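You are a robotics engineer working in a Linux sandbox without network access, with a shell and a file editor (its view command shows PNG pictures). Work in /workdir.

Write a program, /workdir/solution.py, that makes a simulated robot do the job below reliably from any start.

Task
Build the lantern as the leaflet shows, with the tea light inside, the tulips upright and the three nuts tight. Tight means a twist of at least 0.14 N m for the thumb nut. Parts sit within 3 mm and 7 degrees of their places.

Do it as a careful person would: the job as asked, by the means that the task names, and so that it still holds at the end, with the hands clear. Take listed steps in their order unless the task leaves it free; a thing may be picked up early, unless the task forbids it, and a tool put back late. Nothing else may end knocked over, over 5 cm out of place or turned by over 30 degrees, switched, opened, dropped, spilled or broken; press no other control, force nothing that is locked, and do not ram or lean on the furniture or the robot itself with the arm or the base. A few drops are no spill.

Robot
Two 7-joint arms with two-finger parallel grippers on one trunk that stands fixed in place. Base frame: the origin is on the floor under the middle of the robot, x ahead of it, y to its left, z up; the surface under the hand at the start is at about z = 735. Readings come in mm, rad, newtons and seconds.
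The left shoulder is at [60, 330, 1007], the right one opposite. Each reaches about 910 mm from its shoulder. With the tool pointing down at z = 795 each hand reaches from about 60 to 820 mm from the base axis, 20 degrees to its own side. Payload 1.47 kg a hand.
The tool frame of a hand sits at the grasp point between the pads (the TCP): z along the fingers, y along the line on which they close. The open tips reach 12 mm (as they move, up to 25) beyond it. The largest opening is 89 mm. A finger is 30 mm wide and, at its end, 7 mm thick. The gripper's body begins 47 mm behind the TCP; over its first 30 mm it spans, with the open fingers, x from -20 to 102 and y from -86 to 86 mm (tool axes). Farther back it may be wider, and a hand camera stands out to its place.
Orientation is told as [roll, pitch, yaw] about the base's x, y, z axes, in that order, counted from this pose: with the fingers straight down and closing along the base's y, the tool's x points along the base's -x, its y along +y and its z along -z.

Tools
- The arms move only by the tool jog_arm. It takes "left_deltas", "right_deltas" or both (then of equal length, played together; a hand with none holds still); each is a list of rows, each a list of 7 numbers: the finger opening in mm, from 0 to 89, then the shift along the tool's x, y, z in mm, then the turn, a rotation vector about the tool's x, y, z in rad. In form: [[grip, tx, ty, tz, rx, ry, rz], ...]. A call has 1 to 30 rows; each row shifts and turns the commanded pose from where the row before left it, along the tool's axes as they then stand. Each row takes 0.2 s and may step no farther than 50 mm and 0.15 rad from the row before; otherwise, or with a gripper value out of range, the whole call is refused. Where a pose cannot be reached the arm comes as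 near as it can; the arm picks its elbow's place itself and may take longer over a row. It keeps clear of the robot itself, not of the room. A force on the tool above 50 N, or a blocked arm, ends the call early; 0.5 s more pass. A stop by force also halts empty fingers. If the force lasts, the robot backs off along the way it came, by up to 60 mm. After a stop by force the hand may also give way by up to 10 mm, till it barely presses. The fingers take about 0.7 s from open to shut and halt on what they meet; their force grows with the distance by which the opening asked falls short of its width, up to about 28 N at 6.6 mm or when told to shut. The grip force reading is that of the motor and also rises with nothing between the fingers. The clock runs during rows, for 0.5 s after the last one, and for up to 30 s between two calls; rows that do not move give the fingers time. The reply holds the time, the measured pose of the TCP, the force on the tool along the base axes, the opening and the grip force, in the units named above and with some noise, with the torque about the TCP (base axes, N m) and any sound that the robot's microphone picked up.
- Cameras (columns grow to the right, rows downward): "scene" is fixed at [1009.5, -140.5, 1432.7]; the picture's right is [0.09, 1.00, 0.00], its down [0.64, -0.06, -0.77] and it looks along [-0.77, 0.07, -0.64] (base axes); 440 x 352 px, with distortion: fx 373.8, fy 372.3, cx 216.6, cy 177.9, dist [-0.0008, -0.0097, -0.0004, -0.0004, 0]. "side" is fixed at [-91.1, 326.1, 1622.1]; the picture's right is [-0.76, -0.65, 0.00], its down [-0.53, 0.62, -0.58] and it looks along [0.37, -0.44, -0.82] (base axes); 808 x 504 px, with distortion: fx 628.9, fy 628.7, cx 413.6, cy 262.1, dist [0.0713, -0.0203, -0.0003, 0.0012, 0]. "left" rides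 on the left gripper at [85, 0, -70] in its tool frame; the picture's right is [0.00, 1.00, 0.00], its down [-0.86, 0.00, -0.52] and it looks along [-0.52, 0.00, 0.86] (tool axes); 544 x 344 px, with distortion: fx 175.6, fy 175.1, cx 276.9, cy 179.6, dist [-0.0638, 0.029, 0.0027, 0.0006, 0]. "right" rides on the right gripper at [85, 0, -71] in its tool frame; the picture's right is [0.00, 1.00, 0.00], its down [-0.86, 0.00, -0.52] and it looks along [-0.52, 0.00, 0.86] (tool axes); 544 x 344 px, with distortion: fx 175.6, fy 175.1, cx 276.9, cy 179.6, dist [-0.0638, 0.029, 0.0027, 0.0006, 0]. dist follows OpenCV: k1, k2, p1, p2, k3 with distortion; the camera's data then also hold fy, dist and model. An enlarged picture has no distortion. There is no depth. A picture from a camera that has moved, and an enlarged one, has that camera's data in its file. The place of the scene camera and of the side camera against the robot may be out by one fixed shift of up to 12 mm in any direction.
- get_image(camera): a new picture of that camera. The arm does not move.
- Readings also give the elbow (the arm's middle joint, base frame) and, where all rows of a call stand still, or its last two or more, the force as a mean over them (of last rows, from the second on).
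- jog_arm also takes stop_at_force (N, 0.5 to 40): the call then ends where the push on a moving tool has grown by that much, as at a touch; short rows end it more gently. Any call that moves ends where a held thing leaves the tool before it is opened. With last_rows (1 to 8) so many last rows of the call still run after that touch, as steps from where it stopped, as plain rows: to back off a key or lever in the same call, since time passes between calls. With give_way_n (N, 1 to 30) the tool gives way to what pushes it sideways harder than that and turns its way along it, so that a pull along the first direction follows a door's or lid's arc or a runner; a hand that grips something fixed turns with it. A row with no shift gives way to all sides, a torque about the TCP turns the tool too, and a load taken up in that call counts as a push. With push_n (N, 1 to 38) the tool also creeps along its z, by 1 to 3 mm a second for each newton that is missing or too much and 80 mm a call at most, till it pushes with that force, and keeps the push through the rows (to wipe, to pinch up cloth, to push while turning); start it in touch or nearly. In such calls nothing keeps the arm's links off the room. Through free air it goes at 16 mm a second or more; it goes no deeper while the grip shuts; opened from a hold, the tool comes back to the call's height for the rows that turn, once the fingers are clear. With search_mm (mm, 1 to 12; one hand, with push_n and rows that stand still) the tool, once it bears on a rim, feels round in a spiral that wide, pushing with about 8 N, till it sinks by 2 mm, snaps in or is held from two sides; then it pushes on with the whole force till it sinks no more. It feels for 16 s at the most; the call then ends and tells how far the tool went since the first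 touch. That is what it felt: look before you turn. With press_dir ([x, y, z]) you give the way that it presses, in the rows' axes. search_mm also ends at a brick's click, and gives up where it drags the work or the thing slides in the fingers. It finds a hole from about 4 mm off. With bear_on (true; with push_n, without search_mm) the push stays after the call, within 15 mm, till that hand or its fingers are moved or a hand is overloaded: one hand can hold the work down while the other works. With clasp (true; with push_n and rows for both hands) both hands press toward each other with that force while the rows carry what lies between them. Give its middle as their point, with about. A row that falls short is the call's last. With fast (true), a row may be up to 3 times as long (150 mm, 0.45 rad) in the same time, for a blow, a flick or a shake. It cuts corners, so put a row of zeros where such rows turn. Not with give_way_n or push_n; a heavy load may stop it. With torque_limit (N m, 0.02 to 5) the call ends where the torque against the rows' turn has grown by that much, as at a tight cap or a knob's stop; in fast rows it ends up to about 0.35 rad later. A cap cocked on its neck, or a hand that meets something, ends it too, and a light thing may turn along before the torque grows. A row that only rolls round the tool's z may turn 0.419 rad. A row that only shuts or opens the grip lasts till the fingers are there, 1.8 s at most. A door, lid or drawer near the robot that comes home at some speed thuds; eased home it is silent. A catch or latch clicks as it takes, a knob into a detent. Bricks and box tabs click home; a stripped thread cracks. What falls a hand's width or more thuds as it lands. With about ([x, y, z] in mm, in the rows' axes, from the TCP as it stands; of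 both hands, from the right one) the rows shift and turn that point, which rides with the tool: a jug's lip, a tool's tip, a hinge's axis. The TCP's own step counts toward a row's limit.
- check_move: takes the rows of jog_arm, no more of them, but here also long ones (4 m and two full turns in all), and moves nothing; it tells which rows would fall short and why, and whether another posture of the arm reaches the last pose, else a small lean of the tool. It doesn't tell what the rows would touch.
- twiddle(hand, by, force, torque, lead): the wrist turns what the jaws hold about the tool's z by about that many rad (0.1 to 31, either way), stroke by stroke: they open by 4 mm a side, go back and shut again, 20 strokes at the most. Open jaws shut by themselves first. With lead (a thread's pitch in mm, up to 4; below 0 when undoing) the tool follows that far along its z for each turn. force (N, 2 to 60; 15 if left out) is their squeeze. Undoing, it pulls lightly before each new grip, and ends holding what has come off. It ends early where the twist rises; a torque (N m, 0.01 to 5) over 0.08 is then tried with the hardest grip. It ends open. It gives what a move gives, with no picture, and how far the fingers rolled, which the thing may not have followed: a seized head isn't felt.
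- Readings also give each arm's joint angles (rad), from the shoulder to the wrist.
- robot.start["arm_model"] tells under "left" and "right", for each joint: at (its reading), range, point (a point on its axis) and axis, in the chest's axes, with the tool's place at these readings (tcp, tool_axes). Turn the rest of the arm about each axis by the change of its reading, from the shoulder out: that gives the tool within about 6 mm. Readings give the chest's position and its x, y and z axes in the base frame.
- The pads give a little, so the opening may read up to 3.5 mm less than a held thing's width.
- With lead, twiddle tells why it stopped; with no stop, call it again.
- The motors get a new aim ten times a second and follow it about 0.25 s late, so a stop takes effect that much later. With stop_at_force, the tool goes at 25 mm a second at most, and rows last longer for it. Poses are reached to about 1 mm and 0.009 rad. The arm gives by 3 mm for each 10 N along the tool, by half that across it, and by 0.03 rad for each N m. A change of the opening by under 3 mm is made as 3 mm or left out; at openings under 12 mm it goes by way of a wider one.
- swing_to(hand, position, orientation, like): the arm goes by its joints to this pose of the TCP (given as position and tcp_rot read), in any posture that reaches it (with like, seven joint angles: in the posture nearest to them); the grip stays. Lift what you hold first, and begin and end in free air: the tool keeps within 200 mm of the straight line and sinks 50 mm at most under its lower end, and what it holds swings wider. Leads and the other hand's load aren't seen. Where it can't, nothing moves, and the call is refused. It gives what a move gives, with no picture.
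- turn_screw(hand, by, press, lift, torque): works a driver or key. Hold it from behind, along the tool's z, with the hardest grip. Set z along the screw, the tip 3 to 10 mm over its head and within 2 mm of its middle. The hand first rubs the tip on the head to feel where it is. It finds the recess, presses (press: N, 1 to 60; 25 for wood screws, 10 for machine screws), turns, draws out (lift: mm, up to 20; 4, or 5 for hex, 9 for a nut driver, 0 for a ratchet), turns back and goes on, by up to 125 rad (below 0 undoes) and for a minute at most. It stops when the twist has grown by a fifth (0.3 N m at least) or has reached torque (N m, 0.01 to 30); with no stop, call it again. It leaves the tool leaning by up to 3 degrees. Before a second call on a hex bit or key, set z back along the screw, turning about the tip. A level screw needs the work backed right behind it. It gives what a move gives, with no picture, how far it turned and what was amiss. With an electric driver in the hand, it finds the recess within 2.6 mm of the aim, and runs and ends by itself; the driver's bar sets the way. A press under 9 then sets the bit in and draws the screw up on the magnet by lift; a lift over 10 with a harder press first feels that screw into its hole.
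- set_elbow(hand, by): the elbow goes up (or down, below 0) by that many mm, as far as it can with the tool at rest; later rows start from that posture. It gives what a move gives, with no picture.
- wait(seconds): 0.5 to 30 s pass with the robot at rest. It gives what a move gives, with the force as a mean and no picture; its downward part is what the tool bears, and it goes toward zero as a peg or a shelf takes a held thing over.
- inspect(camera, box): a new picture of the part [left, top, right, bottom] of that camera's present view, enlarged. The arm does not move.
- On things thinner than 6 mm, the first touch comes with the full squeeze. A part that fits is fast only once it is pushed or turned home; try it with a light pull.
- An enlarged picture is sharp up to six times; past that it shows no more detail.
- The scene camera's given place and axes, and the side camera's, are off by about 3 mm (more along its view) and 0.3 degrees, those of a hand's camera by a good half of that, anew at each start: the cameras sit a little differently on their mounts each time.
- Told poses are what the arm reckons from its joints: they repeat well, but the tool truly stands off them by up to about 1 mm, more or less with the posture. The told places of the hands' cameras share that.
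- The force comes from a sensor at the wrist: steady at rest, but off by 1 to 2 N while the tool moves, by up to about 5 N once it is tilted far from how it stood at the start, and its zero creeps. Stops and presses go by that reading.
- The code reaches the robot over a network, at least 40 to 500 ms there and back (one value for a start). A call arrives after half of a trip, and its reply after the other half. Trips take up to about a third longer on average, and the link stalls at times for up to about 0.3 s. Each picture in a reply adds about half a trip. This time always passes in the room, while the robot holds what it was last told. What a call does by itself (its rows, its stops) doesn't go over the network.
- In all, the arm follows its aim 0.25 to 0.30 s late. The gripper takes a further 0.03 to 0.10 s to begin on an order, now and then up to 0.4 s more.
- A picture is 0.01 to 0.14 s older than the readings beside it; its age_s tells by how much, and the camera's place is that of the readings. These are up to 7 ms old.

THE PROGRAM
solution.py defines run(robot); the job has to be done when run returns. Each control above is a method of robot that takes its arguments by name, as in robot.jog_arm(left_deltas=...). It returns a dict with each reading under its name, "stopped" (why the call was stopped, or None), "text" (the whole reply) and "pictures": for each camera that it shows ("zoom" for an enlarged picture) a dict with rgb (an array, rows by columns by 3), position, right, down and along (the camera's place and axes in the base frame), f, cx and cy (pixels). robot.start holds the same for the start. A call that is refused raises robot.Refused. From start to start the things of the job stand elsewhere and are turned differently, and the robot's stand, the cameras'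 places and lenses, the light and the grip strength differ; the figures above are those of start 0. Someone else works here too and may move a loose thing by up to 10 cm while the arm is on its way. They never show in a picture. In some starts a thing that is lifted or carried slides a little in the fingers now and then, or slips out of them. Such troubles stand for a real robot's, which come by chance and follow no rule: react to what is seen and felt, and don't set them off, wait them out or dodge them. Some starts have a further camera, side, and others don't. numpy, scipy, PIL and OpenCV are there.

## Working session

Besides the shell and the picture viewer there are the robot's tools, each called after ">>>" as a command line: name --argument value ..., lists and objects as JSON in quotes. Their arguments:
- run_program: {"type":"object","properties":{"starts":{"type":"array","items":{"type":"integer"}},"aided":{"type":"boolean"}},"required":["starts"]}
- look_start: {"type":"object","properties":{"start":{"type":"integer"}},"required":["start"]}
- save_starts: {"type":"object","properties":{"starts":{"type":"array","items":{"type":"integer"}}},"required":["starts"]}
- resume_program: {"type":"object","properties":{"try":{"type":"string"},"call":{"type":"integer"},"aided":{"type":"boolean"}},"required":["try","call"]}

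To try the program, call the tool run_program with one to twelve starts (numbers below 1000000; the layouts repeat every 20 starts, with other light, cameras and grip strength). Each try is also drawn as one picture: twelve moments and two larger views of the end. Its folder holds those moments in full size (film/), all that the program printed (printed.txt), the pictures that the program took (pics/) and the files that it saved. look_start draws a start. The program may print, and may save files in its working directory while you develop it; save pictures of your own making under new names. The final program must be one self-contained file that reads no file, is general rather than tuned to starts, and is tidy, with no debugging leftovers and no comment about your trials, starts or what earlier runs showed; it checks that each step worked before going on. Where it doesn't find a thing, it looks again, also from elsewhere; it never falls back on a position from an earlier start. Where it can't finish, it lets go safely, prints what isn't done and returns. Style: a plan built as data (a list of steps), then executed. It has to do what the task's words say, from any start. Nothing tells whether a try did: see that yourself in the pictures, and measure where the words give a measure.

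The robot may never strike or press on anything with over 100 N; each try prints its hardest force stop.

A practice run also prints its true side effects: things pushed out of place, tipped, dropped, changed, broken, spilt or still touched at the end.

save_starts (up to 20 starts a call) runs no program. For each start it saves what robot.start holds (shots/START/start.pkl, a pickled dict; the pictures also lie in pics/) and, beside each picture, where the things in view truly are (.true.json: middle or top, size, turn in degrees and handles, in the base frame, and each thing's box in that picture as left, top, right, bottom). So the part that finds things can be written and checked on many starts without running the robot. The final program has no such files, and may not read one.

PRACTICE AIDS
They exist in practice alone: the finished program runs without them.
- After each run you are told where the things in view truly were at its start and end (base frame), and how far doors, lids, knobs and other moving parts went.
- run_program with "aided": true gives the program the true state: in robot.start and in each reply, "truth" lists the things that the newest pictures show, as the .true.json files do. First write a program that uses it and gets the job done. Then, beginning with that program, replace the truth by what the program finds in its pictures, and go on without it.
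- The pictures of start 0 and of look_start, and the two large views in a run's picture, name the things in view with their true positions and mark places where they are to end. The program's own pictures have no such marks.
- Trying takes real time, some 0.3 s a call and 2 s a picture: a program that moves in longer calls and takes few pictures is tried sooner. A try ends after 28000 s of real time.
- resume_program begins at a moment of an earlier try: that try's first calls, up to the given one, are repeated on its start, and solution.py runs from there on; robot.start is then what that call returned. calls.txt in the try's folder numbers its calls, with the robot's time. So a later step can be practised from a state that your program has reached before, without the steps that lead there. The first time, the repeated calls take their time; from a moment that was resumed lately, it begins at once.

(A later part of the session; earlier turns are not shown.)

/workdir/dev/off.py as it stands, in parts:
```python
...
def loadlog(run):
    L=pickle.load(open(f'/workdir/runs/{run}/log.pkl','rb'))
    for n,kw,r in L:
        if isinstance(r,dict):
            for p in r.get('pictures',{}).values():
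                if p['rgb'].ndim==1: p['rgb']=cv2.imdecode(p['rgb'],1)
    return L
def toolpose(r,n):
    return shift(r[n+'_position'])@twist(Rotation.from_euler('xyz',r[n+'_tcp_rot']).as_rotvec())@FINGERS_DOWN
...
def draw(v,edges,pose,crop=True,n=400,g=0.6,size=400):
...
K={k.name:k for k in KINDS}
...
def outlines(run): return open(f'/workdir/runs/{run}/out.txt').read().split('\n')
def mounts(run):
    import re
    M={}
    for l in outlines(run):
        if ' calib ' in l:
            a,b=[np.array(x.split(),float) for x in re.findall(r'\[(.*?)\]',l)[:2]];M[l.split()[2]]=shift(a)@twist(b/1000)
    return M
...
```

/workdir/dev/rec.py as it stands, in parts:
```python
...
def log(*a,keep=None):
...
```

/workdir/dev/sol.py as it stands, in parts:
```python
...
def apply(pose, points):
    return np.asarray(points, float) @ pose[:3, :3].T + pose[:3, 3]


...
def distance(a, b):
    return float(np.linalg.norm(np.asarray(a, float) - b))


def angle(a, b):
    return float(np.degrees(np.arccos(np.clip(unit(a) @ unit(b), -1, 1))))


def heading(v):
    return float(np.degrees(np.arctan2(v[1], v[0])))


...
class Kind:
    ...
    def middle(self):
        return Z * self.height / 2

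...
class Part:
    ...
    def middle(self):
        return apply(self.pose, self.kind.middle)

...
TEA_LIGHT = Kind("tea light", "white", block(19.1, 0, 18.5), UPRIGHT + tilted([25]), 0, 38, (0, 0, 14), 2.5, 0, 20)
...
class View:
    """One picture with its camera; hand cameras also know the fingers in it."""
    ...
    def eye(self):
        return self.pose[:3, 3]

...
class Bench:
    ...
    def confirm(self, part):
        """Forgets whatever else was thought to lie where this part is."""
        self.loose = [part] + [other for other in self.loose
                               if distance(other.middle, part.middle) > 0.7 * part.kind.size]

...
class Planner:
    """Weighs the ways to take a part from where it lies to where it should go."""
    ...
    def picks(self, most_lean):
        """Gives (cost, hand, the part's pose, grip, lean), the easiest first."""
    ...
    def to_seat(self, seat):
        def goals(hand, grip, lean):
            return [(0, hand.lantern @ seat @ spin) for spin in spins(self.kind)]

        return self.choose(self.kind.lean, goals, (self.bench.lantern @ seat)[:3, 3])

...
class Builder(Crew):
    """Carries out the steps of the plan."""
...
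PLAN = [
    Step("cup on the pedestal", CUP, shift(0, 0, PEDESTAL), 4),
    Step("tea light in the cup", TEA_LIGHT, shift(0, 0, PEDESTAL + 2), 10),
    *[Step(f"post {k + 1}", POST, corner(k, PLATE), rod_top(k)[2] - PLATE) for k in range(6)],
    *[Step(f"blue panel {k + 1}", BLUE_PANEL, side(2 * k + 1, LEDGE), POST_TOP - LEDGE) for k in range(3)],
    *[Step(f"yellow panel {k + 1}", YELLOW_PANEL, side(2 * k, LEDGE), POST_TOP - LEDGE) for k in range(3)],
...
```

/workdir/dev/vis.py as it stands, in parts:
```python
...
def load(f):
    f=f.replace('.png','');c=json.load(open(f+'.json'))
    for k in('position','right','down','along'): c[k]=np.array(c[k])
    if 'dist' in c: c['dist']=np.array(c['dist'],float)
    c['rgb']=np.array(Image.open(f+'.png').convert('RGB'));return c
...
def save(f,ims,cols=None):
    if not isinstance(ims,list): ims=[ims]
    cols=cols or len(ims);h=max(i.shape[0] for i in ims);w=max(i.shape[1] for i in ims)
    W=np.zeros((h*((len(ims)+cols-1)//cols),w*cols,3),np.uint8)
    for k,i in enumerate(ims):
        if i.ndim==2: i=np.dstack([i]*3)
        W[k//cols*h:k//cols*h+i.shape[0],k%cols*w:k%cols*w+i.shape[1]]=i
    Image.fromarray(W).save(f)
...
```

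>>> run_program --starts '[0,1,4,10,17,7]' --aided true

```text
start 0: the program ran to its end; ended at 3909 s after 2089 calls; force stops 0; side effects: none; picture: runs/014_start0/film.png
truly, at the start (base frame, mm): candle cup middle [221.0, -188.0, 752.0], turned -177.0 degrees; tea light middle [303.0, -31.0, 757.0], turned -139.0 degrees; corner post middle [280.0, 78.0, 789.0], turned -90.0 degrees; corner post middle [300.0, 128.0, 789.0], turned -90.0 degrees; corner post middle [365.0, 78.0, 789.0], turned -90.0 degrees; corner post middle [385.0, 128.0, 789.0], turned -90.0 degrees; corner post middle [450.0, 78.0, 789.0], turned -90.0 degrees; corner post middle [470.0, 128.0, 789.0], turned -90.0 degrees; blue tulip panel middle [286.0, 198.0, 786.0], turned -90.0 degrees; yellow tulip panel middle [306.0, 278.0, 786.0], turned -90.0 degrees; blue tulip panel middle [391.0, 278.0, 786.0], turned -90.0 degrees; yellow tulip panel middle [371.0, 198.0, 786.0], turned -90.0 degrees; blue tulip panel middle [456.0, 198.0, 786.0], turned -90.0 degrees; yellow tulip panel middle [476.0, 278.0, 786.0], turned -90.0 degrees; top ring middle [459.0, -259.0, 751.0], turned -5.0 degrees; lantern roof middle [450.0, -404.0, 772.0], turned -103.0 degrees
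truly, at the end (base frame, mm): candle cup middle [216.0, -188.0, 749.0], turned -176.0 degrees; tea light middle [421.0, -52.0, 809.0], turned -94.0 degrees; corner post middle [474.0, -83.0, 805.0], turned -89.0 degrees; corner post middle [474.0, -20.0, 805.0], turned -89.0 degrees; corner post middle [420.0, -114.0, 805.0], turned -90.0 degrees; corner post middle [366.0, -21.0, 805.0], turned -87.0 degrees; corner post middle [367.0, -82.0, 805.0], turned -30.0 degrees; corner post middle [420.0, 11.0, 805.0], turned -90.0 degrees; blue tulip panel middle [320.0, 222.0, 762.0], turned -61.0 degrees; yellow tulip panel middle [401.0, -30.0, 799.0], turned -136.0 degrees; blue tulip panel middle [456.0, 257.0, 770.0], turned -139.0 degrees; yellow tulip panel middle [373.0, 198.0, 786.0], turned -90.0 degrees; blue tulip panel middle [409.0, 157.0, 757.0], turned -62.0 degrees; yellow tulip panel middle [478.0, 279.0, 786.0], turned -90.0 degrees; top ring middle [420.0, -51.0, 851.0], turned 30.0 degrees; lantern roof middle [420.0, -50.0, 873.0], turned -57.0 degrees
l: the arm cannot swing there (it found no way there; nothing moved)
REFUSED swing_to it found no way there; nothing moved
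cup on the pedestal: the arm cannot swing there (it found no way there; nothing moved)
REFUSED swing_to it found no way there; nothing moved
cup on the pedestal: the arm cannot swing there (it found no way there; nothing moved)
REFUSED swing_to it found no way there; nothing moved
cup on the pedestal: the arm cannot swing there (it found no way there; nothing moved)
not done: cup on the pedestal
   !! call 430 the left forearm leant on something, up to 33 N 
post 4: stopped (left hand): the arm was blocked; the commanded pose is now the measured one
   !! call 436 the left forearm leant on something, up to 7 N 
blue panel 1: the fingers did not get hold of it
blue panel 1: the fingers cannot get at it
blue panel 1: the fingers cannot get at it
blue panel 1: the fingers cannot get at it
blue panel 1: the fingers cannot get at it
not done: blue panel 1
blue panel 2: the fingers cannot get at it
blue panel 2: the fingers cannot get at it
blue panel 2: the fingers cannot get at it
blue panel 2: the fingers cannot get at it
blue panel 2: the fingers cannot get at it
not done: blue panel 2
blue panel 3: the fingers cannot get at it
blue panel 3: the fingers cannot get at it
blue panel 3: the fingers cannot get at it
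blue panel 3: the fingers cannot get at it
blue panel 3: the fingers cannot get at it
not done: blue panel 3
yellow panel 1: the fingers cannot get at it
yellow panel 1: it has been moved
yellow panel 1: the fingers cannot get at it
yellow panel 1: the fingers met something on their way down
not done: yellow panel 1
yellow panel 2: it has been moved
yellow panel 2: the fingers met something on their way down
yellow panel 2: the fingers met something on their way down
yellow panel 2: the fingers met something on their way down
yellow panel 2: the fingers did not get hold of it
not done: yellow panel 2
yellow panel 3: the fingers did not get hold of it
yellow panel 3: the fingers met something on their way down
yellow panel 3: the fingers met something on their way down
yellow panel 3: the fingers met something on their way down
yellow panel 3: the fingers met something on their way down
not done: yellow panel 3
nut 1: the fingers cannot get at it
REFUSED swing_to it found no way there; nothing moved
nut 3: it has been moved
REFUSED swing_to it found no way there; nothing moved
REFUSED swing_to it found no way there; nothing moved

start 1: the program ran to its end; ended at 4253 s after 2517 calls; force stops 0; side effects: none; picture: runs/014_start1/film.png
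truly, at the start (base frame, mm): candle cup middle [234.0, -27.0, 753.0], turned 178.0 degrees; tea light middle [302.0, 166.0, 757.0], turned -24.0 degrees; corner post middle [280.0, 228.0, 789.0], turned -90.0 degrees; corner post middle [300.0, 278.0, 789.0], turned -90.0 degrees; corner post middle [365.0, 228.0, 789.0], turned -90.0 degrees; corner post middle [385.0, 278.0, 789.0], turned -90.0 degrees; corner post middle [450.0, 228.0, 789.0], turned -90.0 degrees; corner post middle [470.0, 278.0, 789.0], turned -90.0 degrees; blue tulip panel middle [286.0, 348.0, 786.0], turned -90.0 degrees; yellow tulip panel middle [306.0, 428.0, 786.0], turned -90.0 degrees; blue tulip panel middle [391.0, 428.0, 786.0], turned -90.0 degrees; yellow tulip panel middle [371.0, 348.0, 786.0], turned -90.0 degrees; blue tulip panel middle [456.0, 348.0, 786.0], turned -90.0 degrees; yellow tulip panel middle [476.0, 428.0, 786.0], turned -90.0 degrees; top ring middle [430.0, -97.0, 751.0], turned -90.0 degrees; lantern roof middle [405.0, -237.0, 772.0], turned -90.0 degrees
truly, at the end (base frame, mm): candle cup middle [420.0, 98.0, 805.0], turned 173.0 degrees; tea light middle [420.0, 98.0, 811.0], turned -39.0 degrees; corner post middle [419.0, 36.0, 805.0], turned -90.0 degrees; corner post middle [474.0, 67.0, 805.0], turned -90.0 degrees; corner post middle [366.0, 67.0, 805.0], turned -90.0 degrees; corner post middle [474.0, 129.0, 805.0], turned -150.0 degrees; corner post middle [421.0, 160.0, 805.0], turned 150.0 degrees; corner post middle [367.0, 129.0, 805.0], turned -90.0 degrees; blue tulip panel middle [318.0, 371.0, 762.0], turned -65.0 degrees; yellow tulip panel middle [307.0, 428.0, 786.0], turned -90.0 degrees; blue tulip panel middle [454.0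, 405.0, 770.0], turned -133.0 degrees; yellow tulip panel middle [368.0, 347.0, 786.0], turned -90.0 degrees; blue tulip panel middle [380.0, 380.0, 770.0], turned -135.0 degrees; yellow tulip panel middle [477.0, 429.0, 786.0], turned -90.0 degrees; top ring middle [420.0, 99.0, 851.0], turned -90.0 degrees; lantern roof middle [420.0, 98.0, 873.0], turned -45.0 degrees
blue panel 1: the fingers did not get hold of it
blue panel 1: no blue panel is to be seen
blue panel 1: no blue panel is to be seen
blue panel 1: the fingers met something on their way down
blue panel 1: no blue panel is to be seen
not done: blue panel 1
blue panel 2: no blue panel is to be seen
blue panel 2: no blue panel is to be seen
blue panel 2: no blue panel is to be seen
blue panel 2: the fingers cannot get at it
blue panel 2: no blue panel is to be seen
not done: blue panel 2
blue panel 3: no blue panel is to be seen
blue panel 3: no blue panel is to be seen
blue panel 3: no blue panel is to be seen
blue panel 3: no blue panel is to be seen
blue panel 3: no blue panel is to be seen
not done: blue panel 3
yellow panel 1: the fingers did not get hold of it
yellow panel 1: it has been moved
yellow panel 1: the fingers did not get hold of it
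yellow panel 1: it has been moved
yellow panel 1: the fingers did not get hold of it
not done: yellow panel 1
yellow panel 2: the fingers did not get hold of it
yellow panel 2: it has been moved
yellow panel 2: the fingers did not get hold of it
yellow panel 2: the fingers did not get hold of it
yellow panel 2: it has been moved
not done: yellow panel 2
yellow panel 3: the fingers did not get hold of it
yellow panel 3: it has been moved
yellow panel 3: the fingers did not get hold of it
yellow panel 3: the fingers did not get hold of it
yellow panel 3: the fingers did not get hold of it
not done: yellow panel 3

start 4: the program ran to its end; ended at 2126 s after 1129 calls; force stops 0; side effects: none; picture: runs/014_start4/film.png
truly, at the start (base frame, mm): candle cup middle [430.0, -102.0, 753.0], turned -90.0 degrees; tea light middle [401.0, 83.0, 757.0], turned -94.0 degrees; corner post middle [430.0, 178.0, 789.0], turned -90.0 degrees; corner post middle [450.0, 228.0, 789.0], turned -90.0 degrees; corner post middle [515.0, 178.0, 789.0], turned -90.0 degrees; corner post middle [535.0, 228.0, 789.0], turned -90.0 degrees; corner post middle [600.0, 178.0, 789.0], turned -90.0 degrees; corner post middle [620.0, 228.0, 789.0], turned -90.0 degrees; blue tulip panel middle [436.0, 298.0, 786.0], turned -90.0 degrees; yellow tulip panel middle [456.0, 378.0, 786.0], turned -90.0 degrees; blue tulip panel middle [541.0, 378.0, 786.0], turned -90.0 degrees; yellow tulip panel middle [521.0, 298.0, 786.0], turned -90.0 degrees; blue tulip panel middle [606.0, 298.0, 786.0], turned -90.0 degrees; yellow tulip panel middle [626.0, 378.0, 786.0], turned -90.0 degrees; top ring middle [604.0, -130.0, 751.0], turned 172.0 degrees; lantern roof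 middle [600.0, -343.0, 772.0], turned -38.0 degrees
truly, at the end (base frame, mm): candle cup middle [570.0, 48.0, 805.0], turned -93.0 degrees; tea light middle [570.0, 48.0, 811.0], turned -109.0 degrees; corner post middle [624.0, 79.0, 805.0], turned -153.0 degrees; corner post middle [623.0, 18.0, 805.0], turned -30.0 degrees; corner post middle [570.0, -13.0, 805.0], turned -90.0 degrees; corner post middle [516.0, 80.0, 805.0], turned -30.0 degrees; corner post middle [516.0, 18.0, 805.0], turned 149.0 degrees; corner post middle [570.0, 111.0, 805.0], turned -91.0 degrees; blue tulip panel middle [575.0, 166.0, 757.0], turned -107.0 degrees; yellow tulip panel middle [543.0, 95.0, 806.0], turned -150.0 degrees; yellow tulip panel middle [623.0, 48.0, 806.0], turned -90.0 degrees; blue tulip panel middle [607.0, 299.0, 786.0], turned -90.0 degrees; yellow tulip panel middle [543.0, 2.0, 806.0], turned -30.0 degrees; top ring middle [570.0, 49.0, 851.0], turned 149.0 degrees; lantern roof middle [570.0, 48.0, 873.0], turned 6.0 degrees; thumb nut middle [570.0, 111.0, 861.0], turned 46.0 degrees
tea light in the cup: it has been moved
post 3: it slipped out of the fingers
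blue panel 2: it slipped out of the fingers
blue panel 2: the fingers cannot get at it
blue panel 2: the fingers cannot get at it
blue panel 2: the fingers cannot get at it
blue panel 2: the fingers cannot get at it
not done: blue panel 2
blue panel 3: the fingers cannot get at it
blue panel 3: the fingers cannot get at it
blue panel 3: the fingers cannot get at it
blue panel 3: the fingers cannot get at it
blue panel 3: the fingers cannot get at it
not done: blue panel 3
yellow panel 1: the fingers did not get hold of it

start 10: the program ran to its end; ended at 3083 s after 1604 calls; force stops 1, the hardest at 50 N; side effects: none; picture: runs/014_start10/film.png
truly, at the start (base frame, mm): candle cup middle [401.0, -204.0, 753.0], turned 46.0 degrees; tea light middle [405.0, -21.0, 757.0], turned 49.0 degrees; corner post middle [430.0, 78.0, 789.0], turned -90.0 degrees; corner post middle [450.0, 128.0, 789.0], turned -90.0 degrees; corner post middle [515.0, 78.0, 789.0], turned -90.0 degrees; corner post middle [535.0, 128.0, 789.0], turned -90.0 degrees; corner post middle [600.0, 78.0, 789.0], turned -90.0 degrees; corner post middle [620.0, 128.0, 789.0], turned -90.0 degrees; blue tulip panel middle [436.0, 198.0, 786.0], turned -90.0 degrees; yellow tulip panel middle [456.0, 278.0, 786.0], turned -90.0 degrees; blue tulip panel middle [541.0, 278.0, 786.0], turned -90.0 degrees; yellow tulip panel middle [521.0, 198.0, 786.0], turned -90.0 degrees; blue tulip panel middle [606.0, 198.0, 786.0], turned -90.0 degrees; yellow tulip panel middle [626.0, 278.0, 786.0], turned -90.0 degrees; top ring middle [600.0, -240.0, 751.0], turned 161.0 degrees; lantern roof middle [455.0, -477.0, 767.0], turned 33.0 degrees
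truly, at the end (base frame, mm): tea light middle [569.0, -51.0, 811.0], turned 72.0 degrees; corner post middle [624.0, -83.0, 805.0], turned -150.0 degrees; corner post middle [623.0, -21.0, 805.0], turned -90.0 degrees; corner post middle [516.0, -82.0, 805.0], turned -90.0 degrees; corner post middle [570.0, -114.0, 805.0], turned -150.0 degrees; corner post middle [516.0, -21.0, 805.0], turned -150.0 degrees; corner post middle [570.0, 10.0, 805.0], turned -90.0 degrees; blue tulip panel middle [439.0, 198.0, 800.0], turned -60.0 degrees; yellow tulip panel middle [543.0, -6.0, 806.0], turned -150.0 degrees; blue tulip panel middle [609.0, 267.0, 760.0], turned -131.0 degrees; yellow tulip panel middle [624.0, -53.0, 806.0], turned -90.0 degrees; blue tulip panel middle [654.0, 195.0, 748.0], turned -87.0 degrees; yellow tulip panel middle [543.0, -99.0, 806.0], turned -31.0 degrees; top ring middle [569.0, -51.0, 851.0], turned 150.0 degrees; lantern roof middle [570.0, -52.0, 873.0], turned 79.0 degrees; thumb nut middle [570.0, 10.0, 861.0], turned 111.0 degrees
tea light in the cup: it slipped out of the fingers
post 4: it has been moved
blue panel 1: it slipped out of the fingers
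blue panel 1: the fingers cannot get at it
blue panel 1: the fingers cannot get at it
blue panel 1: the fingers cannot get at it
blue panel 1: the fingers cannot get at it
not done: blue panel 1
blue panel 2: the fingers cannot get at it
blue panel 2: the fingers cannot get at it
blue panel 2: the fingers cannot get at it
blue panel 2: the fingers cannot get at it
blue panel 2: the fingers cannot get at it
not done: blue panel 2
blue panel 3: the fingers cannot get at it
blue panel 3: the fingers cannot get at it
blue panel 3: the fingers cannot get at it
blue panel 3: the fingers cannot get at it
blue panel 3: the fingers cannot get at it
not done: blue panel 3
yellow panel 1: it has been moved
yellow panel 1: the fingers did not get hold of it

start 17: the program ran to its end; ended at 1708 s after 818 calls; force stops 0; side effects: none; picture: runs/014_start17/film.png
truly, at the start (base frame, mm): candle cup middle [326.0, 36.0, 753.0], turned -8.0 degrees; tea light middle [381.0, 127.0, 757.0], turned -109.0 degrees; corner post middle [380.0, 228.0, 789.0], turned -90.0 degrees; corner post middle [400.0, 278.0, 789.0], turned -90.0 degrees; corner post middle [465.0, 228.0, 789.0], turned -90.0 degrees; corner post middle [485.0, 278.0, 789.0], turned -90.0 degrees; corner post middle [550.0, 228.0, 789.0], turned -90.0 degrees; corner post middle [570.0, 278.0, 789.0], turned -90.0 degrees; blue tulip panel middle [386.0, 348.0, 786.0], turned -90.0 degrees; yellow tulip panel middle [406.0, 428.0, 786.0], turned -90.0 degrees; blue tulip panel middle [491.0, 428.0, 786.0], turned -90.0 degrees; yellow tulip panel middle [471.0, 348.0, 786.0], turned -90.0 degrees; blue tulip panel middle [556.0, 348.0, 786.0], turned -90.0 degrees; yellow tulip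 panel middle [576.0, 428.0, 786.0], turned -90.0 degrees; top ring middle [539.0, -179.0, 751.0], turned -44.0 degrees; lantern roof middle [351.0, -317.0, 769.0], turned -77.0 degrees
truly, at the end (base frame, mm): candle cup middle [520.0, 98.0, 805.0], turned -7.0 degrees; tea light middle [520.0, 98.0, 811.0], turned -123.0 degrees; corner post middle [573.0, 130.0, 805.0], turned -147.0 degrees; corner post middle [574.0, 68.0, 805.0], turned -29.0 degrees; corner post middle [466.0, 129.0, 805.0], turned -27.0 degrees; corner post middle [521.0, 36.0, 805.0], turned -150.0 degrees; corner post middle [519.0, 160.0, 805.0], turned 150.0 degrees; corner post middle [467.0, 67.0, 805.0], turned -150.0 degrees; blue tulip panel middle [467.0, 98.0, 806.0], turned -89.0 degrees; yellow tulip panel middle [574.0, 99.0, 806.0], turned -90.0 degrees; blue tulip panel middle [548.0, 52.0, 806.0], turned -149.0 degrees; yellow tulip panel middle [492.0, 144.0, 806.0], turned 30.0 degrees; blue tulip panel middle [545.0, 144.0, 806.0], turned -29.0 degrees; yellow tulip panel middle [494.0, 51.0, 806.0], turned -30.0 degrees; top ring middle [519.0, 99.0, 851.0], turned -29.0 degrees; lantern roof middle [520.0, 99.0, 873.0], turned -32.0 degrees

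start 7: the program ran to its end; ended at 1490 s after 762 calls; force stops 0; side effects: none; picture: runs/014_start7/film.png
truly, at the start (base frame, mm): candle cup middle [370.0, -156.0, 751.0], turned -104.0 degrees; tea light middle [406.0, -31.0, 757.0], turned 35.0 degrees; corner post middle [430.0, 128.0, 789.0], turned -90.0 degrees; corner post middle [450.0, 178.0, 789.0], turned -90.0 degrees; corner post middle [515.0, 128.0, 789.0], turned -90.0 degrees; corner post middle [535.0, 178.0, 789.0], turned -90.0 degrees; corner post middle [600.0, 128.0, 789.0], turned -90.0 degrees; corner post middle [620.0, 178.0, 789.0], turned -90.0 degrees; blue tulip panel middle [436.0, 248.0, 786.0], turned -90.0 degrees; yellow tulip panel middle [456.0, 328.0, 786.0], turned -90.0 degrees; blue tulip panel middle [541.0, 328.0, 786.0], turned -90.0 degrees; yellow tulip panel middle [521.0, 248.0, 786.0], turned -90.0 degrees; blue tulip panel middle [606.0, 248.0, 786.0], turned -90.0 degrees; yellow tulip panel middle [626.0, 328.0, 786.0], turned -90.0 degrees; top ring middle [580.0, -197.0, 751.0], turned -90.0 degrees; lantern roof middle [555.0, -337.0, 772.0], turned -90.0 degrees
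truly, at the end (base frame, mm): candle cup middle [571.0, -2.0, 805.0], turned -31.0 degrees; tea light middle [570.0, -3.0, 811.0], turned 20.0 degrees; corner post middle [624.0, -33.0, 805.0], turned -30.0 degrees; corner post middle [624.0, 29.0, 805.0], turned -150.0 degrees; corner post middle [517.0, -33.0, 805.0], turned -89.0 degrees; corner post middle [570.0, -64.0, 805.0], turned -150.0 degrees; corner post middle [570.0, 60.0, 805.0], turned 151.0 degrees; corner post middle [517.0, 29.0, 805.0], turned -90.0 degrees; blue tulip panel middle [517.0, -2.0, 806.0], turned -91.0 degrees; yellow tulip panel middle [625.0, -2.0, 806.0], turned -90.0 degrees; blue tulip panel middle [598.0, -48.0, 806.0], turned -150.0 degrees; yellow tulip panel middle [544.0, -48.0, 806.0], turned -30.0 degrees; blue tulip panel middle [598.0, 45.0, 806.0], turned -30.0 degrees; yellow tulip panel middle [544.0, 45.0, 806.0], turned -150.0 degrees; top ring middle [570.0, -2.0, 851.0], turned -90.0 degrees; lantern roof middle [570.0, -1.0, 873.0], turned -46.0 degrees
```

```bash
cd /workdir; sed -n '/== top ring/,$p' runs/014_start7/out.txt | cut -c1-420 | head -70
```

```text
588 == top ring 852
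595 measure ring 0.84 <[581.1 -196.9 746.4] tilt0.1@34 yaw29.9> moved [-0.5 0.0 -0.4]
600 last look 0.87 [-0.2 0.2 -0.1] right <[529.1 -196.8 772.7] yaw270 lean0/-0>
603 grip 27.50 [-1.1 -1.0 -0.6] [0.0 0.5 0.5]
608 in hand 0.85 [0.2 0.3 0.4] [0.1 -0.1 0.0] 27.50 (true [-0.4 0.1 0.2] 0)
611 lower True [-0.1 -0.1 0.8] [-0.6 -1.1 -2.7]
620 check ring 0.65 [0.3 -0.0 0.4] [-0.0 -0.1 -0.1]
620 == nut 1 898
626 measure nut 0.51 <[407.0 -342.6 745.7] tilt1.8@-63 yaw0.0> moved [-0.1 0.6 -1.1]
631 last look 0.57 [-0.4 -0.2 0.1] right <[407.1 -342.7 773.7] yaw210 lean0/0>
634 grip 20.80 [-0.6 -0.8 -0.6] [-0.1 0.2 0.0]
639 in hand 0.74 [0.4 0.1 -1.5] [-0.0 0.2 0.0] 20.80 
642 lower True [-0.1 0.1 -4.1] [-0.5 -1.2 -0.6]
643 twiddle <[570.6 59.6 884.4] yaw45 lean-0/1> 4.35 {'stopped': None, 'clock': 992.0, 'fingers rolled': 19.373, 'strokes': 7, 'pictures': {}}
646 twiddle <[570.6 59.1 881.3] yaw92 lean-0/0> 1.25 {'stopped': 'the twist at the wrist rose to the torque asked for', 'clock': 1071.0, 'fingers rolled': 18.186, 'strokes': 8, 'pictures': {}}
657 check nut 0.59 [0.2 -0.6 1.0] [0.7 0.2 0.0]
657 == nut 2 1082
663 measure nut 0.62 <[542.5 -438.5 734.3] tilt1.6@90 yaw0.0> moved [0.2 0.8 -0.5]
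668 last look 0.65 [-0.2 0.2 0.1] right <[542.5 -438.4 762.3] yaw195 lean-0/-0>
671 grip 20.80 [-0.2 -1.2 -0.7] [0.3 -0.0 0.4]
676 in hand 0.74 [0.4 0.3 -1.0] [-0.0 0.1 -0.0] 20.80 
679 lower True [0.3 0.2 -3.4] [-0.1 -0.8 -1.1]
680 twiddle <[516.6 -33.3 886.5] yaw33 lean-0/0> 5.67 {'stopped': None, 'clock': 1176.0, 'fingers rolled': 19.722, 'strokes': 7, 'pictures': {}}
683 twiddle <[516.3 -32.3 884.7] yaw93 lean-0/-0> 3.87 {'stopped': 'the twist at the wrist rose to the torque asked for', 'clock': 1254.8, 'fingers rolled': 18.029, 'strokes': 8, 'pictures': {}}
694 check nut 0.52 [-0.1 -0.1 0.6] [0.7 -0.5 0.0]
694 == nut 3 1266
700 measure nut 0.66 <[422.4 -399.0 746.7] tilt1.6@148 yaw-0.1> moved [1.9 -0.7 -0.1]
705 last look 0.68 [-0.2 0.4 0.0] right <[422.3 -398.9 774.6] yaw210 lean0/-0>
708 grip 19.50 [-0.5 -1.0 -1.1] [0.5 -0.0 0.3]
713 in hand 0.73 [0.0 0.2 -0.2] [0.0 0.3 -0.0] 19.50 
716 lower True [-0.2 -0.4 -4.4] [-0.3 -0.9 -1.1]
717 twiddle <[624.5 -33.4 885.6] yaw30 lean0/1> 4.09 {'stopped': None, 'clock': 1358.6, 'fingers rolled': 19.373, 'strokes': 7, 'pictures': {}}
720 twiddle <[624.0 -33.0 883.9] yaw93 lean-1/0> 2.39 {'stopped': 'the twist at the wrist rose to the torque asked for', 'clock': 1437.1, 'fingers rolled': 18.012, 'strokes': 8, 'pictures': {}}
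731 check nut 0.61 [-0.0 -0.8 1.2] [0.4 0.2 -0.0]
731 == roof 1448
737 measure roof 0.53 <[556.0 -336.9 746.2] tilt0.8@93 yaw0.0> moved [0.4 1.2 6.4]
742 last look 0.37 [-0.3 -0.6 -0.0] right <[555.9 -336.2 807.8] yaw210 lean0/0>
745 grip 29.40 [-0.1 -0.9 -0.7] [0.2 -0.3 -0.0]
750 in hand 0.47 [-2.5 0.6 3.3] [0.1 -2.7 -0.0] 29.40 (true [0.2 -1.4 0.9] 0)
753 lower True [0.0 0.0 -1.7] [-0.2 -1.1 -1.4]
762 check roof 0.45 [0.2 0.5 -0.4] [0.2 -0.5 0.0]
762 cpu 51.97
```

View /workdir/runs/014_start7/film.png

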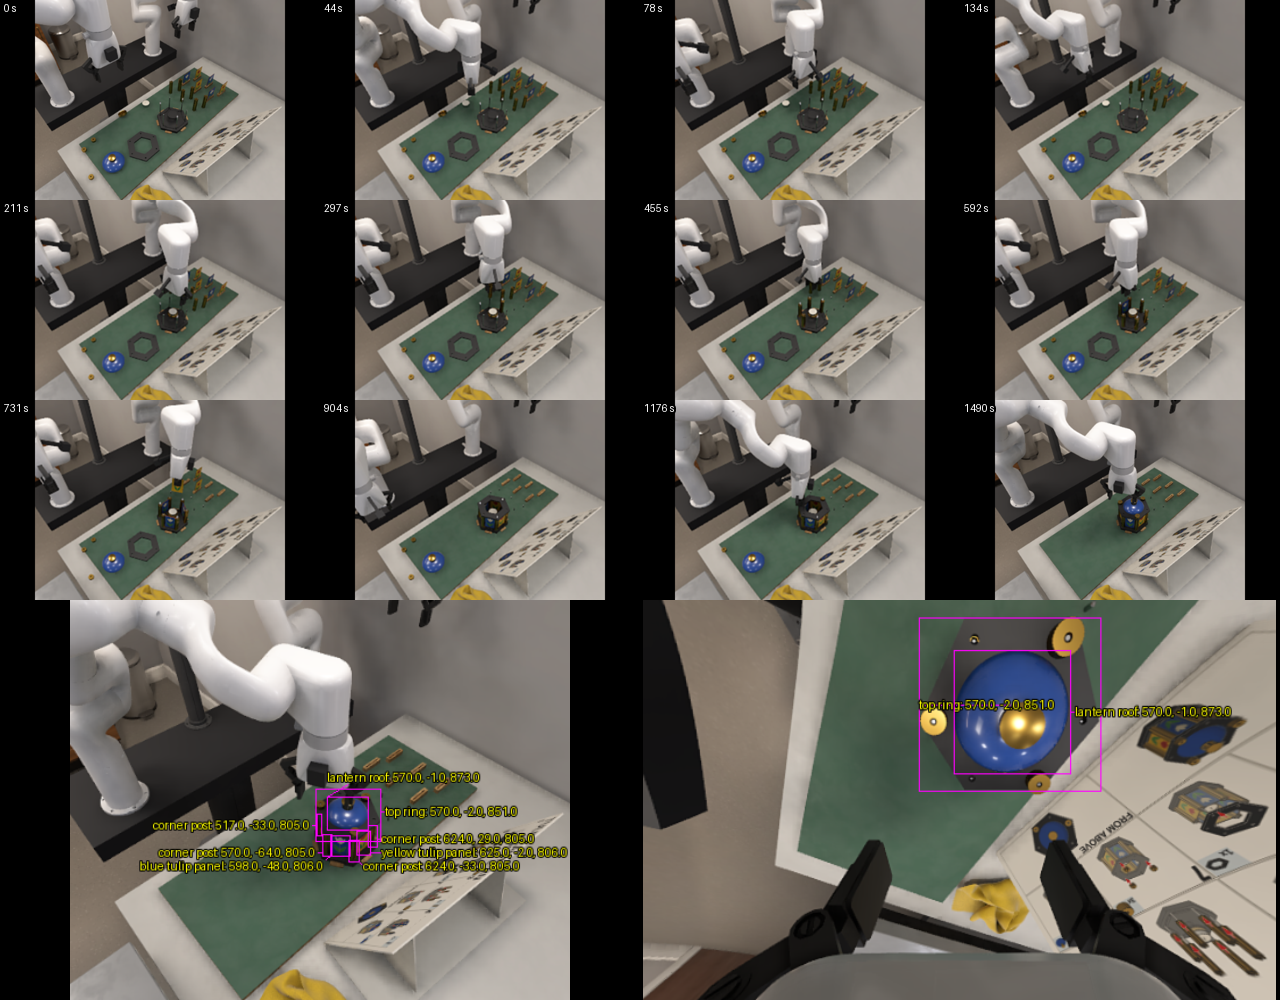

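```bash
cd /workdir
for s in 0 1 4 10 17 7; do echo "--- $s"; grep ' grip ' runs/014_start$s/out.txt | awk '{printf "%s ",$3}'; echo; grep -E 'slipped|!!' runs/014_start$s/out.txt | cut -c1-260 | head -8; done
```

```text
--- 0
37.20 18.90 18.90 18.90 18.90 18.90 18.90 2.00 2.00 0.00 2.00 2.00 0.00 0.00 27.50 19.20 20.70 20.70 29.60 
430 !! the left forearm leant on something, up to 33 N 
436 !! the left forearm leant on something, up to 7 N 
--- 1
46.00 37.20 18.90 18.90 18.90 18.90 18.90 18.90 2.10 2.10 2.10 0.00 0.00 0.00 0.00 0.00 0.00 0.00 0.00 0.00 0.00 0.00 27.50 20.40 19.50 20.80 29.60 
--- 4
46.00 36.70 18.70 18.70 18.70 18.70 18.70 18.70 18.70 2.00 2.00 5.30 2.00 2.00 2.00 27.50 19.10 20.90 19.10 20.90 <[515.6 19.10 20.90 29.70 
288 !! heard thud
288 TROUBLE it slipped out of the fingers stopped (left hand): the held thing left the tool; the commanded pose is now the measured one <[583.6 132.7 966.9] yaw179 lean-0/0>
495 !! heard thud
495 TROUBLE it slipped out of the fingers stopped (left hand): the held thing left the tool; the commanded pose is now the measured one <[563.0 135.5 994.2] yaw53 lean1/0>
--- 10
45.50 37.50 18.90 18.90 18.90 18.90 18.90 18.90 2.30 2.10 2.10 0.00 2.10 2.10 2.30 27.60 20.70 20.70 20.70 29.70 
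173 TROUBLE it slipped out of the fingers stopped in row 8 (right hand): the force on the tool passed its limit at 50 N (the readings are from after the stop); the commanded pose is now the measured one <[566.9 -51.7 846.6] yaw271 lean1/1>
495 TROUBLE it slipped out of the fingers stopped in row 4 (left hand): the held thing left the tool; the commanded pose is now the measured one <[608.3 198.0 947.9] yaw90 lean0/-0>
--- 17
45.60 36.90 18.80 18.80 18.80 18.80 18.80 18.80 2.40 2.00 2.00 2.40 2.00 2.00 27.60 20.40 20.80 19.20 19.20 29.60 
--- 7
46.10 37.10 18.90 18.90 18.90 18.90 18.90 18.90 1.90 1.90 1.90 1.90 1.90 1.90 27.50 20.80 20.80 19.50 29.40 
```

```bash
cd /workdir && sed -n '/== post 3/,/== post 4/p;/== blue panel 1/,+18p' runs/014_start4/out.txt | grep -v stock | cut -c1-170 | head -48; echo; sed -n '/== tea/,/== post 1/p' runs/014_start10/out.txt | grep -v stock| cut -c1-170;  sed -n '/== blue panel 1/,+7p' runs/014_start10/out.txt | cut -c1-170 | head -7
```

```text
271 == post 3 393
277 measure post 0.69 <[599.8 178.1 746.4] tilt0.4@73 yaw-0.1> moved [-0.4 -0.1 0.6]
282 last look 0.79 [-0.2 0.3 0.0] left <[599.9 178.5 817.4] yaw210 lean-0/-0>
285 grip 18.70 [0.1 0.1 0.6] [-0.2 -0.5 -0.2]
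288 !! heard thud
288 TROUBLE it slipped out of the fingers stopped (left hand): the held thing left the tool; the commanded pose is now the measured one <[583.6 132.7 966.9] yaw179 lean-0
298 check post 0.07 [0.4 -0.0 -0.7] [0.0 0.0 -0.7]
311 == post 3 451
318 measure post 0.61 <[588.8 144.1 746.6] tilt0.1@-141 yaw36.2> moved [-0.1 -0.1 0.8]
323 last look 0.79 [-0.1 0.4 0.0] left <[588.8 144.0 817.6] yaw246 lean0/-0>
326 grip 18.70 [0.4 0.1 0.7] [-0.1 -0.6 -0.2]
331 in hand 0.75 [-0.5 -0.6 2.3] [0.0 -0.0 -0.1] 18.70 (true [-0.2 0.3 -1.8] 0)
335 lower True [0.8 -0.1 -0.4] [-0.2 0.5 0.6]
345 check post 0.84 [0.7 -0.3 -0.4] [-0.0 0.1 0.2]
345 == post 4 516
444 == blue panel 1 675
450 measure blue panel 0.60 <[539.6 378.6 746.4] tilt2.1@-0 yaw89.7> moved [-0.4 -0.3 0.5]
455 last look 0.30 [0.7 -0.2 0.0] left <[541.6 378.6 813.8] yaw90 lean-0/0>
458 grip 2.00 [-2.6 0.2 1.4] [0.3 -1.2 -0.4]
463 in hand 0.88 [-0.4 0.1 0.1] [0.0 -0.2 -0.3] 2.00 (true [-0.4 -0.5 1.2] 0)
468 lower True [0.7 -0.6 0.0] [0.3 0.1 1.0]
478 check blue panel 0.58 [0.8 -0.5 0.4] [0.0 0.2 -0.3]
478 == blue panel 2 727
484 measure blue panel 0.60 <[434.5 298.6 746.0] tilt2.2@1 yaw89.6> moved [0.8 -0.0 0.2]
489 last look 0.34 [0.4 -1.3 -0.0] left <[436.6 298.7 813.5] yaw90 lean-0/0>
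492 grip 2.00 [-2.3 -0.1 1.3] [-0.1 -1.0 0.1]
495 !! heard thud
495 TROUBLE it slipped out of the fingers stopped (left hand): the held thing left the tool; the commanded pose is now the measured one <[563.0 135.5 994.2] yaw53 lean1/0
505 check blue panel 0.11 [-0.3 -0.2 0.4] [0.0 -0.0 0.5]
518 == blue panel 2 783
525 measure blue panel 0.45 <[536.5 177.4 759.1] tilt91.4@-16 yaw73.9> moved [0.8 -0.6 11.3]
525 TROUBLE the fingers cannot get at it None <[636.1 229.8 920.9] yaw90 lean-0/-0>

140 == tea light in the cup 188
146 measure tea light 0.41 <[404.6 -17.1 752.0] tilt18.4@-76 yaw17.5> moved [0.9 -1.4 5.4]
151 last look 0.29 [-0.1 -0.1 -0.0] right <[407.4 -28.0 785.7] yaw256 lean16/-9>
154 grip 37.50 [0.0 -0.2 0.2] [-0.4 -0.3 0.4]
159 in hand 0.26 [-2.0 0.8 2.0] [-0.0 -6.4 0.0] 37.50 (true [0.7 -0.8 -3.6] 18)
162 lower True [-0.3 -0.0 9.6] [0.1 0.2 0.1]
164 in hand 0.35 [-2.0 -0.3 3.3] [0.0 -8.5 -0.0] 37.50 (true [1.1 -0.8 -3.0] 18)
165 search stopped in row 8 (right hand): it sank and bears again, or is held from two sides; the commanded pose is now the measured one [-1.8 -2.7 6.9] [0.1 0.7 0.9]
166 lower True [-1.8 -1.8 6.2] [0.0 1.0 1.0]
168 in hand 0.32 [0.2 0.5 -0.6] [-0.1 4.3 -0.0] 37.50 (true [0.8 -0.3 0.1] 16)
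169 search stopped in row 8 (right hand): it sank and bears again, or is held from two sides; the commanded pose is now the measured one [-1.7 2.4 6.0] [-0.9 -0.5 1.2]
170 lower True [-1.7 2.4 6.0] [-0.1 0.2 0.2]
172 in hand 0.35 [-1.2 0.6 0.4] [-0.0 -2.2 0.0] 37.50 (true [0.7 0.2 -0.8] 17)
173 TROUBLE it slipped out of the fingers stopped in row 8 (right hand): the force on the tool passed its limit at 50 N (the readings are from after the stop); the comman
184 check tea light 0.41 [-0.3 0.5 -0.3] [-1.5 -0.8 -0.0]
184 == post 1 264
421 == blue panel 1 677
427 measure blue panel 0.51 <[437.9 199.2 745.8] tilt0.6@-54 yaw89.9> moved [4.4 -0.3 -0.4]
432 last look 0.36 [0.0 -0.1 -0.0] left <[438.3 198.7 813.3] yaw90 lean-0/-0>
435 grip 2.30 [-3.9 -0.7 2.0] [-0.6 -2.2 -0.1]
440 rest <[438.3 198.7 746.2] tilt0.0@0 yaw120.0> tool <[438.8 197.9 827.0] yaw120 lean0/-0> 13.43
450 measure blue panel 0.55 <[439.2 197.8 759.4] tilt0.1@-64 yaw119.9> moved [1.0 -1.0 13.2]
456 measure blue panel 0.59 <[542.1 279.0 745.5] tilt1.1@-22 yaw89.9> moved [-1.6 1.8 -0.7]
```

```bash
cd /workdir && cat >> dev/off.py <<'E'
class _R: pass
def restore(run,title,L=None):
    st=pickle.load(open(f'/workdir/runs/{run}/states.pkl','rb'))[title]
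    s0=L[0][2] if L else loadlog(run)[0][2]
    r=_R();r.start=s0;r.get_image=lambda camera:s0
    B=Builder(r);d=st['bench']
    for k in('loose','fitted','holders'): d[k]=[Part(K[n],p,m) for n,p,m in d[k]]
    vars(B.bench).update(d)
    for h,(m,l) in zip(B.hands,st['hands']): h.mount,h.lantern=m,l
    return B
def keeps(run): return pickle.load(open(f'/workdir/runs/{run}/keep.pkl','rb'))
def ft(T): return f"{T[:3,3].round()} y{(heading(T[:3,1])-90)%360:.0f} l{angle(T[:3,2],-Z):.0f}"
def fp(T): return f"{T[:3,3].round(1)} t{angle(T[:3,2],Z):.1f}@{heading(T[:3,2]):.0f} y{heading(T[:3,0]):.1f}"
class Run:
    """lazy access to a run's pictures"""
    def __init__(s,run):
        s.run=run;s.L=pickle.load(open(f'/workdir/runs/{run}/log.pkl','rb'));s.M=mounts(run);s.K=keeps(run);s.ids=[i for i,x in enumerate(s.L) if x[0] in('inspect','get_image') and isinstance(x[2],dict)]
        for p in s.L[0][2]['pictures'].values():
            if p['rgb'].ndim==1: p['rgb']=cv2.imdecode(p['rgb'],1)
        try: s.M=dict(zip(('left','right'),[m for m,l in list(pickle.load(open(f'/workdir/runs/{run}/states.pkl','rb')).values())[0]['hands']]))
        except Exception: pass
    def view(s,i):
        n,kw,r=s.L[i];c=kw['camera'];p=dict(list(r['pictures'].values())[0]);p['rgb']=cv2.imdecode(p['rgb'],1)
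        last=next(x[2] for x in s.L[i::-1] if isinstance(x[2],dict) and 'left_position' in x[2])
        v=View(p,toolpose(last,c),last[c+'_width'],s.M.get(c,np.eye(4))) if c in('left','right') else View(p);v.cam=c;v.i=i;return v
    def last(s,i,n=1): return [s.view(j) for j in [j for j in s.ids if j<=i][-n:]]
    def kept(s,what,name=None): return [(i,k) for i,(w,k) in s.K.items() if w==what and (name is None or name in k[0])]
    def truth(s,i,name,p): return truth(s.L,i,name,p)
    def builder(s,title): return restore(s.run,title,s.L)
E
cat > /tmp/a.py <<'E'
from off import *
for s in (1,10,0):
    R=Run(f'014_start{s}');B=R.builder('blue panel 1');b=B.bench
    print([(p.kind.name,p.middle.round().tolist()) for p in b.loose])
    i,k=R.kept('measure','blue')[0];p=min(b.loose,key=lambda p:distance(p.pose,k[1]));p.pose=k[2];b.confirm(p)
    P=Planner(b,B.hands,p,[]);print(len(P.picks(15)),P.to_seat(PLAN[8].seat) is not None)
E
dev/py /tmp/a.py;  sed -n '/== blue panel 1/,+7p' runs/014_start1/out.txt | cut -c1-170 | head -7; grep -B8 -m1 '!!' runs/014_start0/out.txt | cut -c1-200;  grep -B3 -m1 'REFUSED' runs/014_start0/out.txt | cut -c1-200
```

```text
[('ring', [139.0, 567.0, 738.0]), ('yellow panel', [476.0, 429.0, 785.0]), ('blue panel', [392.0, 427.0, 785.0]), ('yellow panel', [375.0, 348.0, 785.0]), ('blue panel', [286.0, 348.0, 785.0]), ('yellow panel', [305.0, 429.0, 785.0]), ('blue panel', [460.0, 348.0, 785.0]), ('tea light', [216.0, 21.0, 758.0]), ('ring', [431.0, -96.0, 750.0]), ('roof', [405.0, -238.0, 764.0]), ('nut', [378.0, -323.0, 740.0]), ('nut', [437.0, -335.0, 740.0]), ('nut', [313.0, -263.0, 756.0]), ('ring', [302.0, 568.0, 738.0]), ('nut', [382.0, 285.0, 756.0]), ('tea light', [215.0, 43.0, 756.0]), ('yellow panel', [365.0, 98.0, 785.0])]
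6 False
[('blue panel', [434.0, 199.0, 786.0]), ('yellow panel', [628.0, 278.0, 786.0]), ('blue panel', [544.0, 277.0, 786.0]), ('yellow panel', [524.0, 198.0, 786.0]), ('yellow panel', [458.0, 278.0, 786.0]), ('blue panel', [609.0, 198.0, 786.0]), ('tea light', [363.0, -108.0, 756.0]), ('ring', [602.0, -239.0, 750.0]), ('roof', [455.0, -478.0, 763.0]), ('yellow panel', [514.0, -41.0, 786.0]), ('nut', [652.0, -355.0, 752.0]), ('nut', [480.0, -377.0, 752.0]), ('nut', [385.0, -278.0, 752.0])]
6 False
[('yellow panel', [478.0, 278.0, 786.0]), ('yellow panel', [307.0, 278.0, 786.0]), ('yellow panel', [374.0, 198.0, 786.0]), ('blue panel', [393.0, 278.0, 786.0]), ('blue panel', [285.0, 199.0, 786.0]), ('blue panel', [455.0, 198.0, 786.0]), ('yellow panel', [389.0, -11.0, 786.0]), ('tea light', [215.0, -100.0, 758.0]), ('ring', [460.0, -258.0, 751.0]), ('roof', [451.0, -404.0, 765.0]), ('yellow panel', [363.0, -39.0, 786.0]), ('cup', [221.0, -187.0, 752.0]), ('nut', [296.0, -240.0, 757.0]), ('nut', [356.0, -217.0, 753.0]), ('ring', [272.0, 38.0, 751.0]), ('nut', [220.0, -475.0, 741.0])]
6 False
415 == blue panel 1 621
421 measure blue panel 0.62 <[389.6 429.1 745.5] tilt2.4@-3 yaw90.2> moved [-1.2 1.5 -0.1]
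426 last look 0.34 [-0.6 -1.6 -0.0] left <[391.9 429.0 813.0] yaw90 lean-0/-0>
429 grip 2.10 [-3.3 -0.1 0.2] [-0.1 -0.9 -0.5]
434 rest <[411.9 429.0 745.6] tilt0.0@0 yaw150.0> tool <[412.2 429.0 826.5] yaw150 lean-0/0> 13.87
444 measure blue panel 0.24 <[412.4 478.1 786.5] tilt91.5@-90 yaw0.1> moved [0.6 9.6 0.4]
450 measure blue panel 0.66 <[285.0 349.4 745.5] tilt2.1@-3 yaw90.1> moved [0.4 1.2 -0.2]
406 in hand 0.68 [-0.0 0.7 -0.5] [-0.1 -0.1 -0.4] 18.90 (true [0.1 0.2 0.5] 0)
409 lower True [0.1 -0.1 90.0] [0.1 -0.5 0.5]
411 in hand 0.66 [-1.1 -0.6 0.1] [0.1 -1.1 0.4] 18.90 (true [1.0 -0.1 0.4] 1)
412 search None [0.0 3.1 9.6] [-0.2 -0.5 -0.9]
413 lower True [0.7 2.9 -0.2] [-0.4 0.0 0.4]
423 check post 0.47 [0.2 0.6 -0.4] [-0.1 -0.1 -0.3]
423 == post 4 692
429 measure post 0.56 <[363.9 77.7 746.5] tilt0.5@50 yaw-0.2> moved [-0.6 -0.6 -0.2]
430 !! the left forearm leant on something, up to 33 N 
93 calib left [1.5 0.5 0.8] [3.3 -1.6 2.4] <[419.6 -52.0 746.6] tilt0.0@-87 yaw89.9> [0.0 0.2 0.2 0.3 0.2 0.1]
125 stock ((blue panel 0.58 [235.0 199.0 748.0]) (yellow panel 0.54 [477.0 279.0 786.0]) (yellow panel 0.49 [373.0 198.0 786.0]) (yellow panel 0.48 [309.0 278.0 786.0]) (blue panel 0.42 [395.0 277.0 7
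125 == cup on the pedestal 172
130 REFUSED swing_to it found no way there; nothing moved
```

```bash
cd /workdir && cat > /tmp/a.py <<'E'
from off import *
ims=[]
for s in (0,1,4,7,10,17):
    R=Run(f'014_start{s}');print('start',s)
    seen=set()
    for i,(n,p0,p) in R.kept('measure'):
        if n in('nut','post'): continue
        k=K[n];m=apply(p,k.middle);t=R.truth(i,n,m);key=(n,tuple(t['centre']))
        if key in seen or distance(t['centre'],m)>60 or 'name' not in t: continue
        seen.add(key);sc=[l for l in outlines(R.run) if l.startswith(f'{i} measure')][0].split('<')[0].split()[-1]
        tl=angle(p[:3,2],Z);tl=min(tl,180-tl)
        if distance(t['centre'],m)>2.2 or abs(tl-t['tilt'])>2.5 or float(sc)<.45: print('  ',i,n,sc,(m-t['centre']).round(1),round(tl),t['tilt'])
    i,(n,p0,p)=R.kept('measure','tea')[0]
    if s in(1,4,10): ims+= [draw(v,TEA_LIGHT.edges,p,size=270,n=60) for v in R.last(i,2)]
save('/tmp/m.png',np.hstack(ims))
E
dev/py /tmp/a.py
```

```text
start 0
   599 blue panel 0.27 [-26.2  23.1 -17.7] 83 90
   628 blue panel 0.32 [-35.5 -22.7  26.5] 1 90
   694 blue panel 0.42 [ 48.1  24.8 -20.1] 7 77
   1258 yellow panel 0.46 [ 2.8 -6.3 -0.9] 2 2
   1328 yellow panel 0.31 [-41.  -20.4  -9.1] 2 13
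   1466 yellow panel 0.26 [ 8.5 24.2  3.3] 5 27
   1534 yellow panel 0.29 [-4.7 16.3  9.8] 1 26
   1572 yellow panel 0.47 [-36.4 -22.8   5.7] 0 24
   1604 yellow panel 0.45 [-36.1 -23.2   9.5] 0 26
   1708 yellow panel 0.35 [-36.5 -17.   -7.1] 1 23
   1740 yellow panel 0.30 [-34.8 -16.6  -3.2] 0 24
   1782 yellow panel 0.27 [-31.  -16.6  17.6] 1 24
start 1
   132 cup 0.56 [ 0.3  0.8 -2.5] 1 0
   444 blue panel 0.24 [-45.6  32.6  14.5] 89 90
   473 blue panel 0.29 [-17.3  -8.5  30.9] 4 90
   539 blue panel 0.45 [-2.2 -0.3 -0.9] 84 90
   551 blue panel 0.36 [-18.2 -29.9 -31.8] 2 90
   805 blue panel 0.33 [ -4.9  16.3 -26.2] 5 90
start 4
start 7
start 10
   146 tea light 0.41 [0.4 1.  3.8] 18 0
   427 blue panel 0.51 [ 2.2  0.8 -0.7] 1 2
   479 blue panel 0.26 [-28.8  20.8 -10.3] 84 90
   543 blue panel 0.75 [-0.6  0.7 -2.8] 89 90
   1357 yellow panel 0.49 [ 2.2  0.9 -0.5] 2 4
start 17
   113 cup 0.50 [-0.3  0.3  0.3] 3 0
   464 blue panel 0.54 [-0.7 -0.1 -0.4] 5 2
   793 roof 0.44 [ 0.7 -0.7  0.4] 15 15
```

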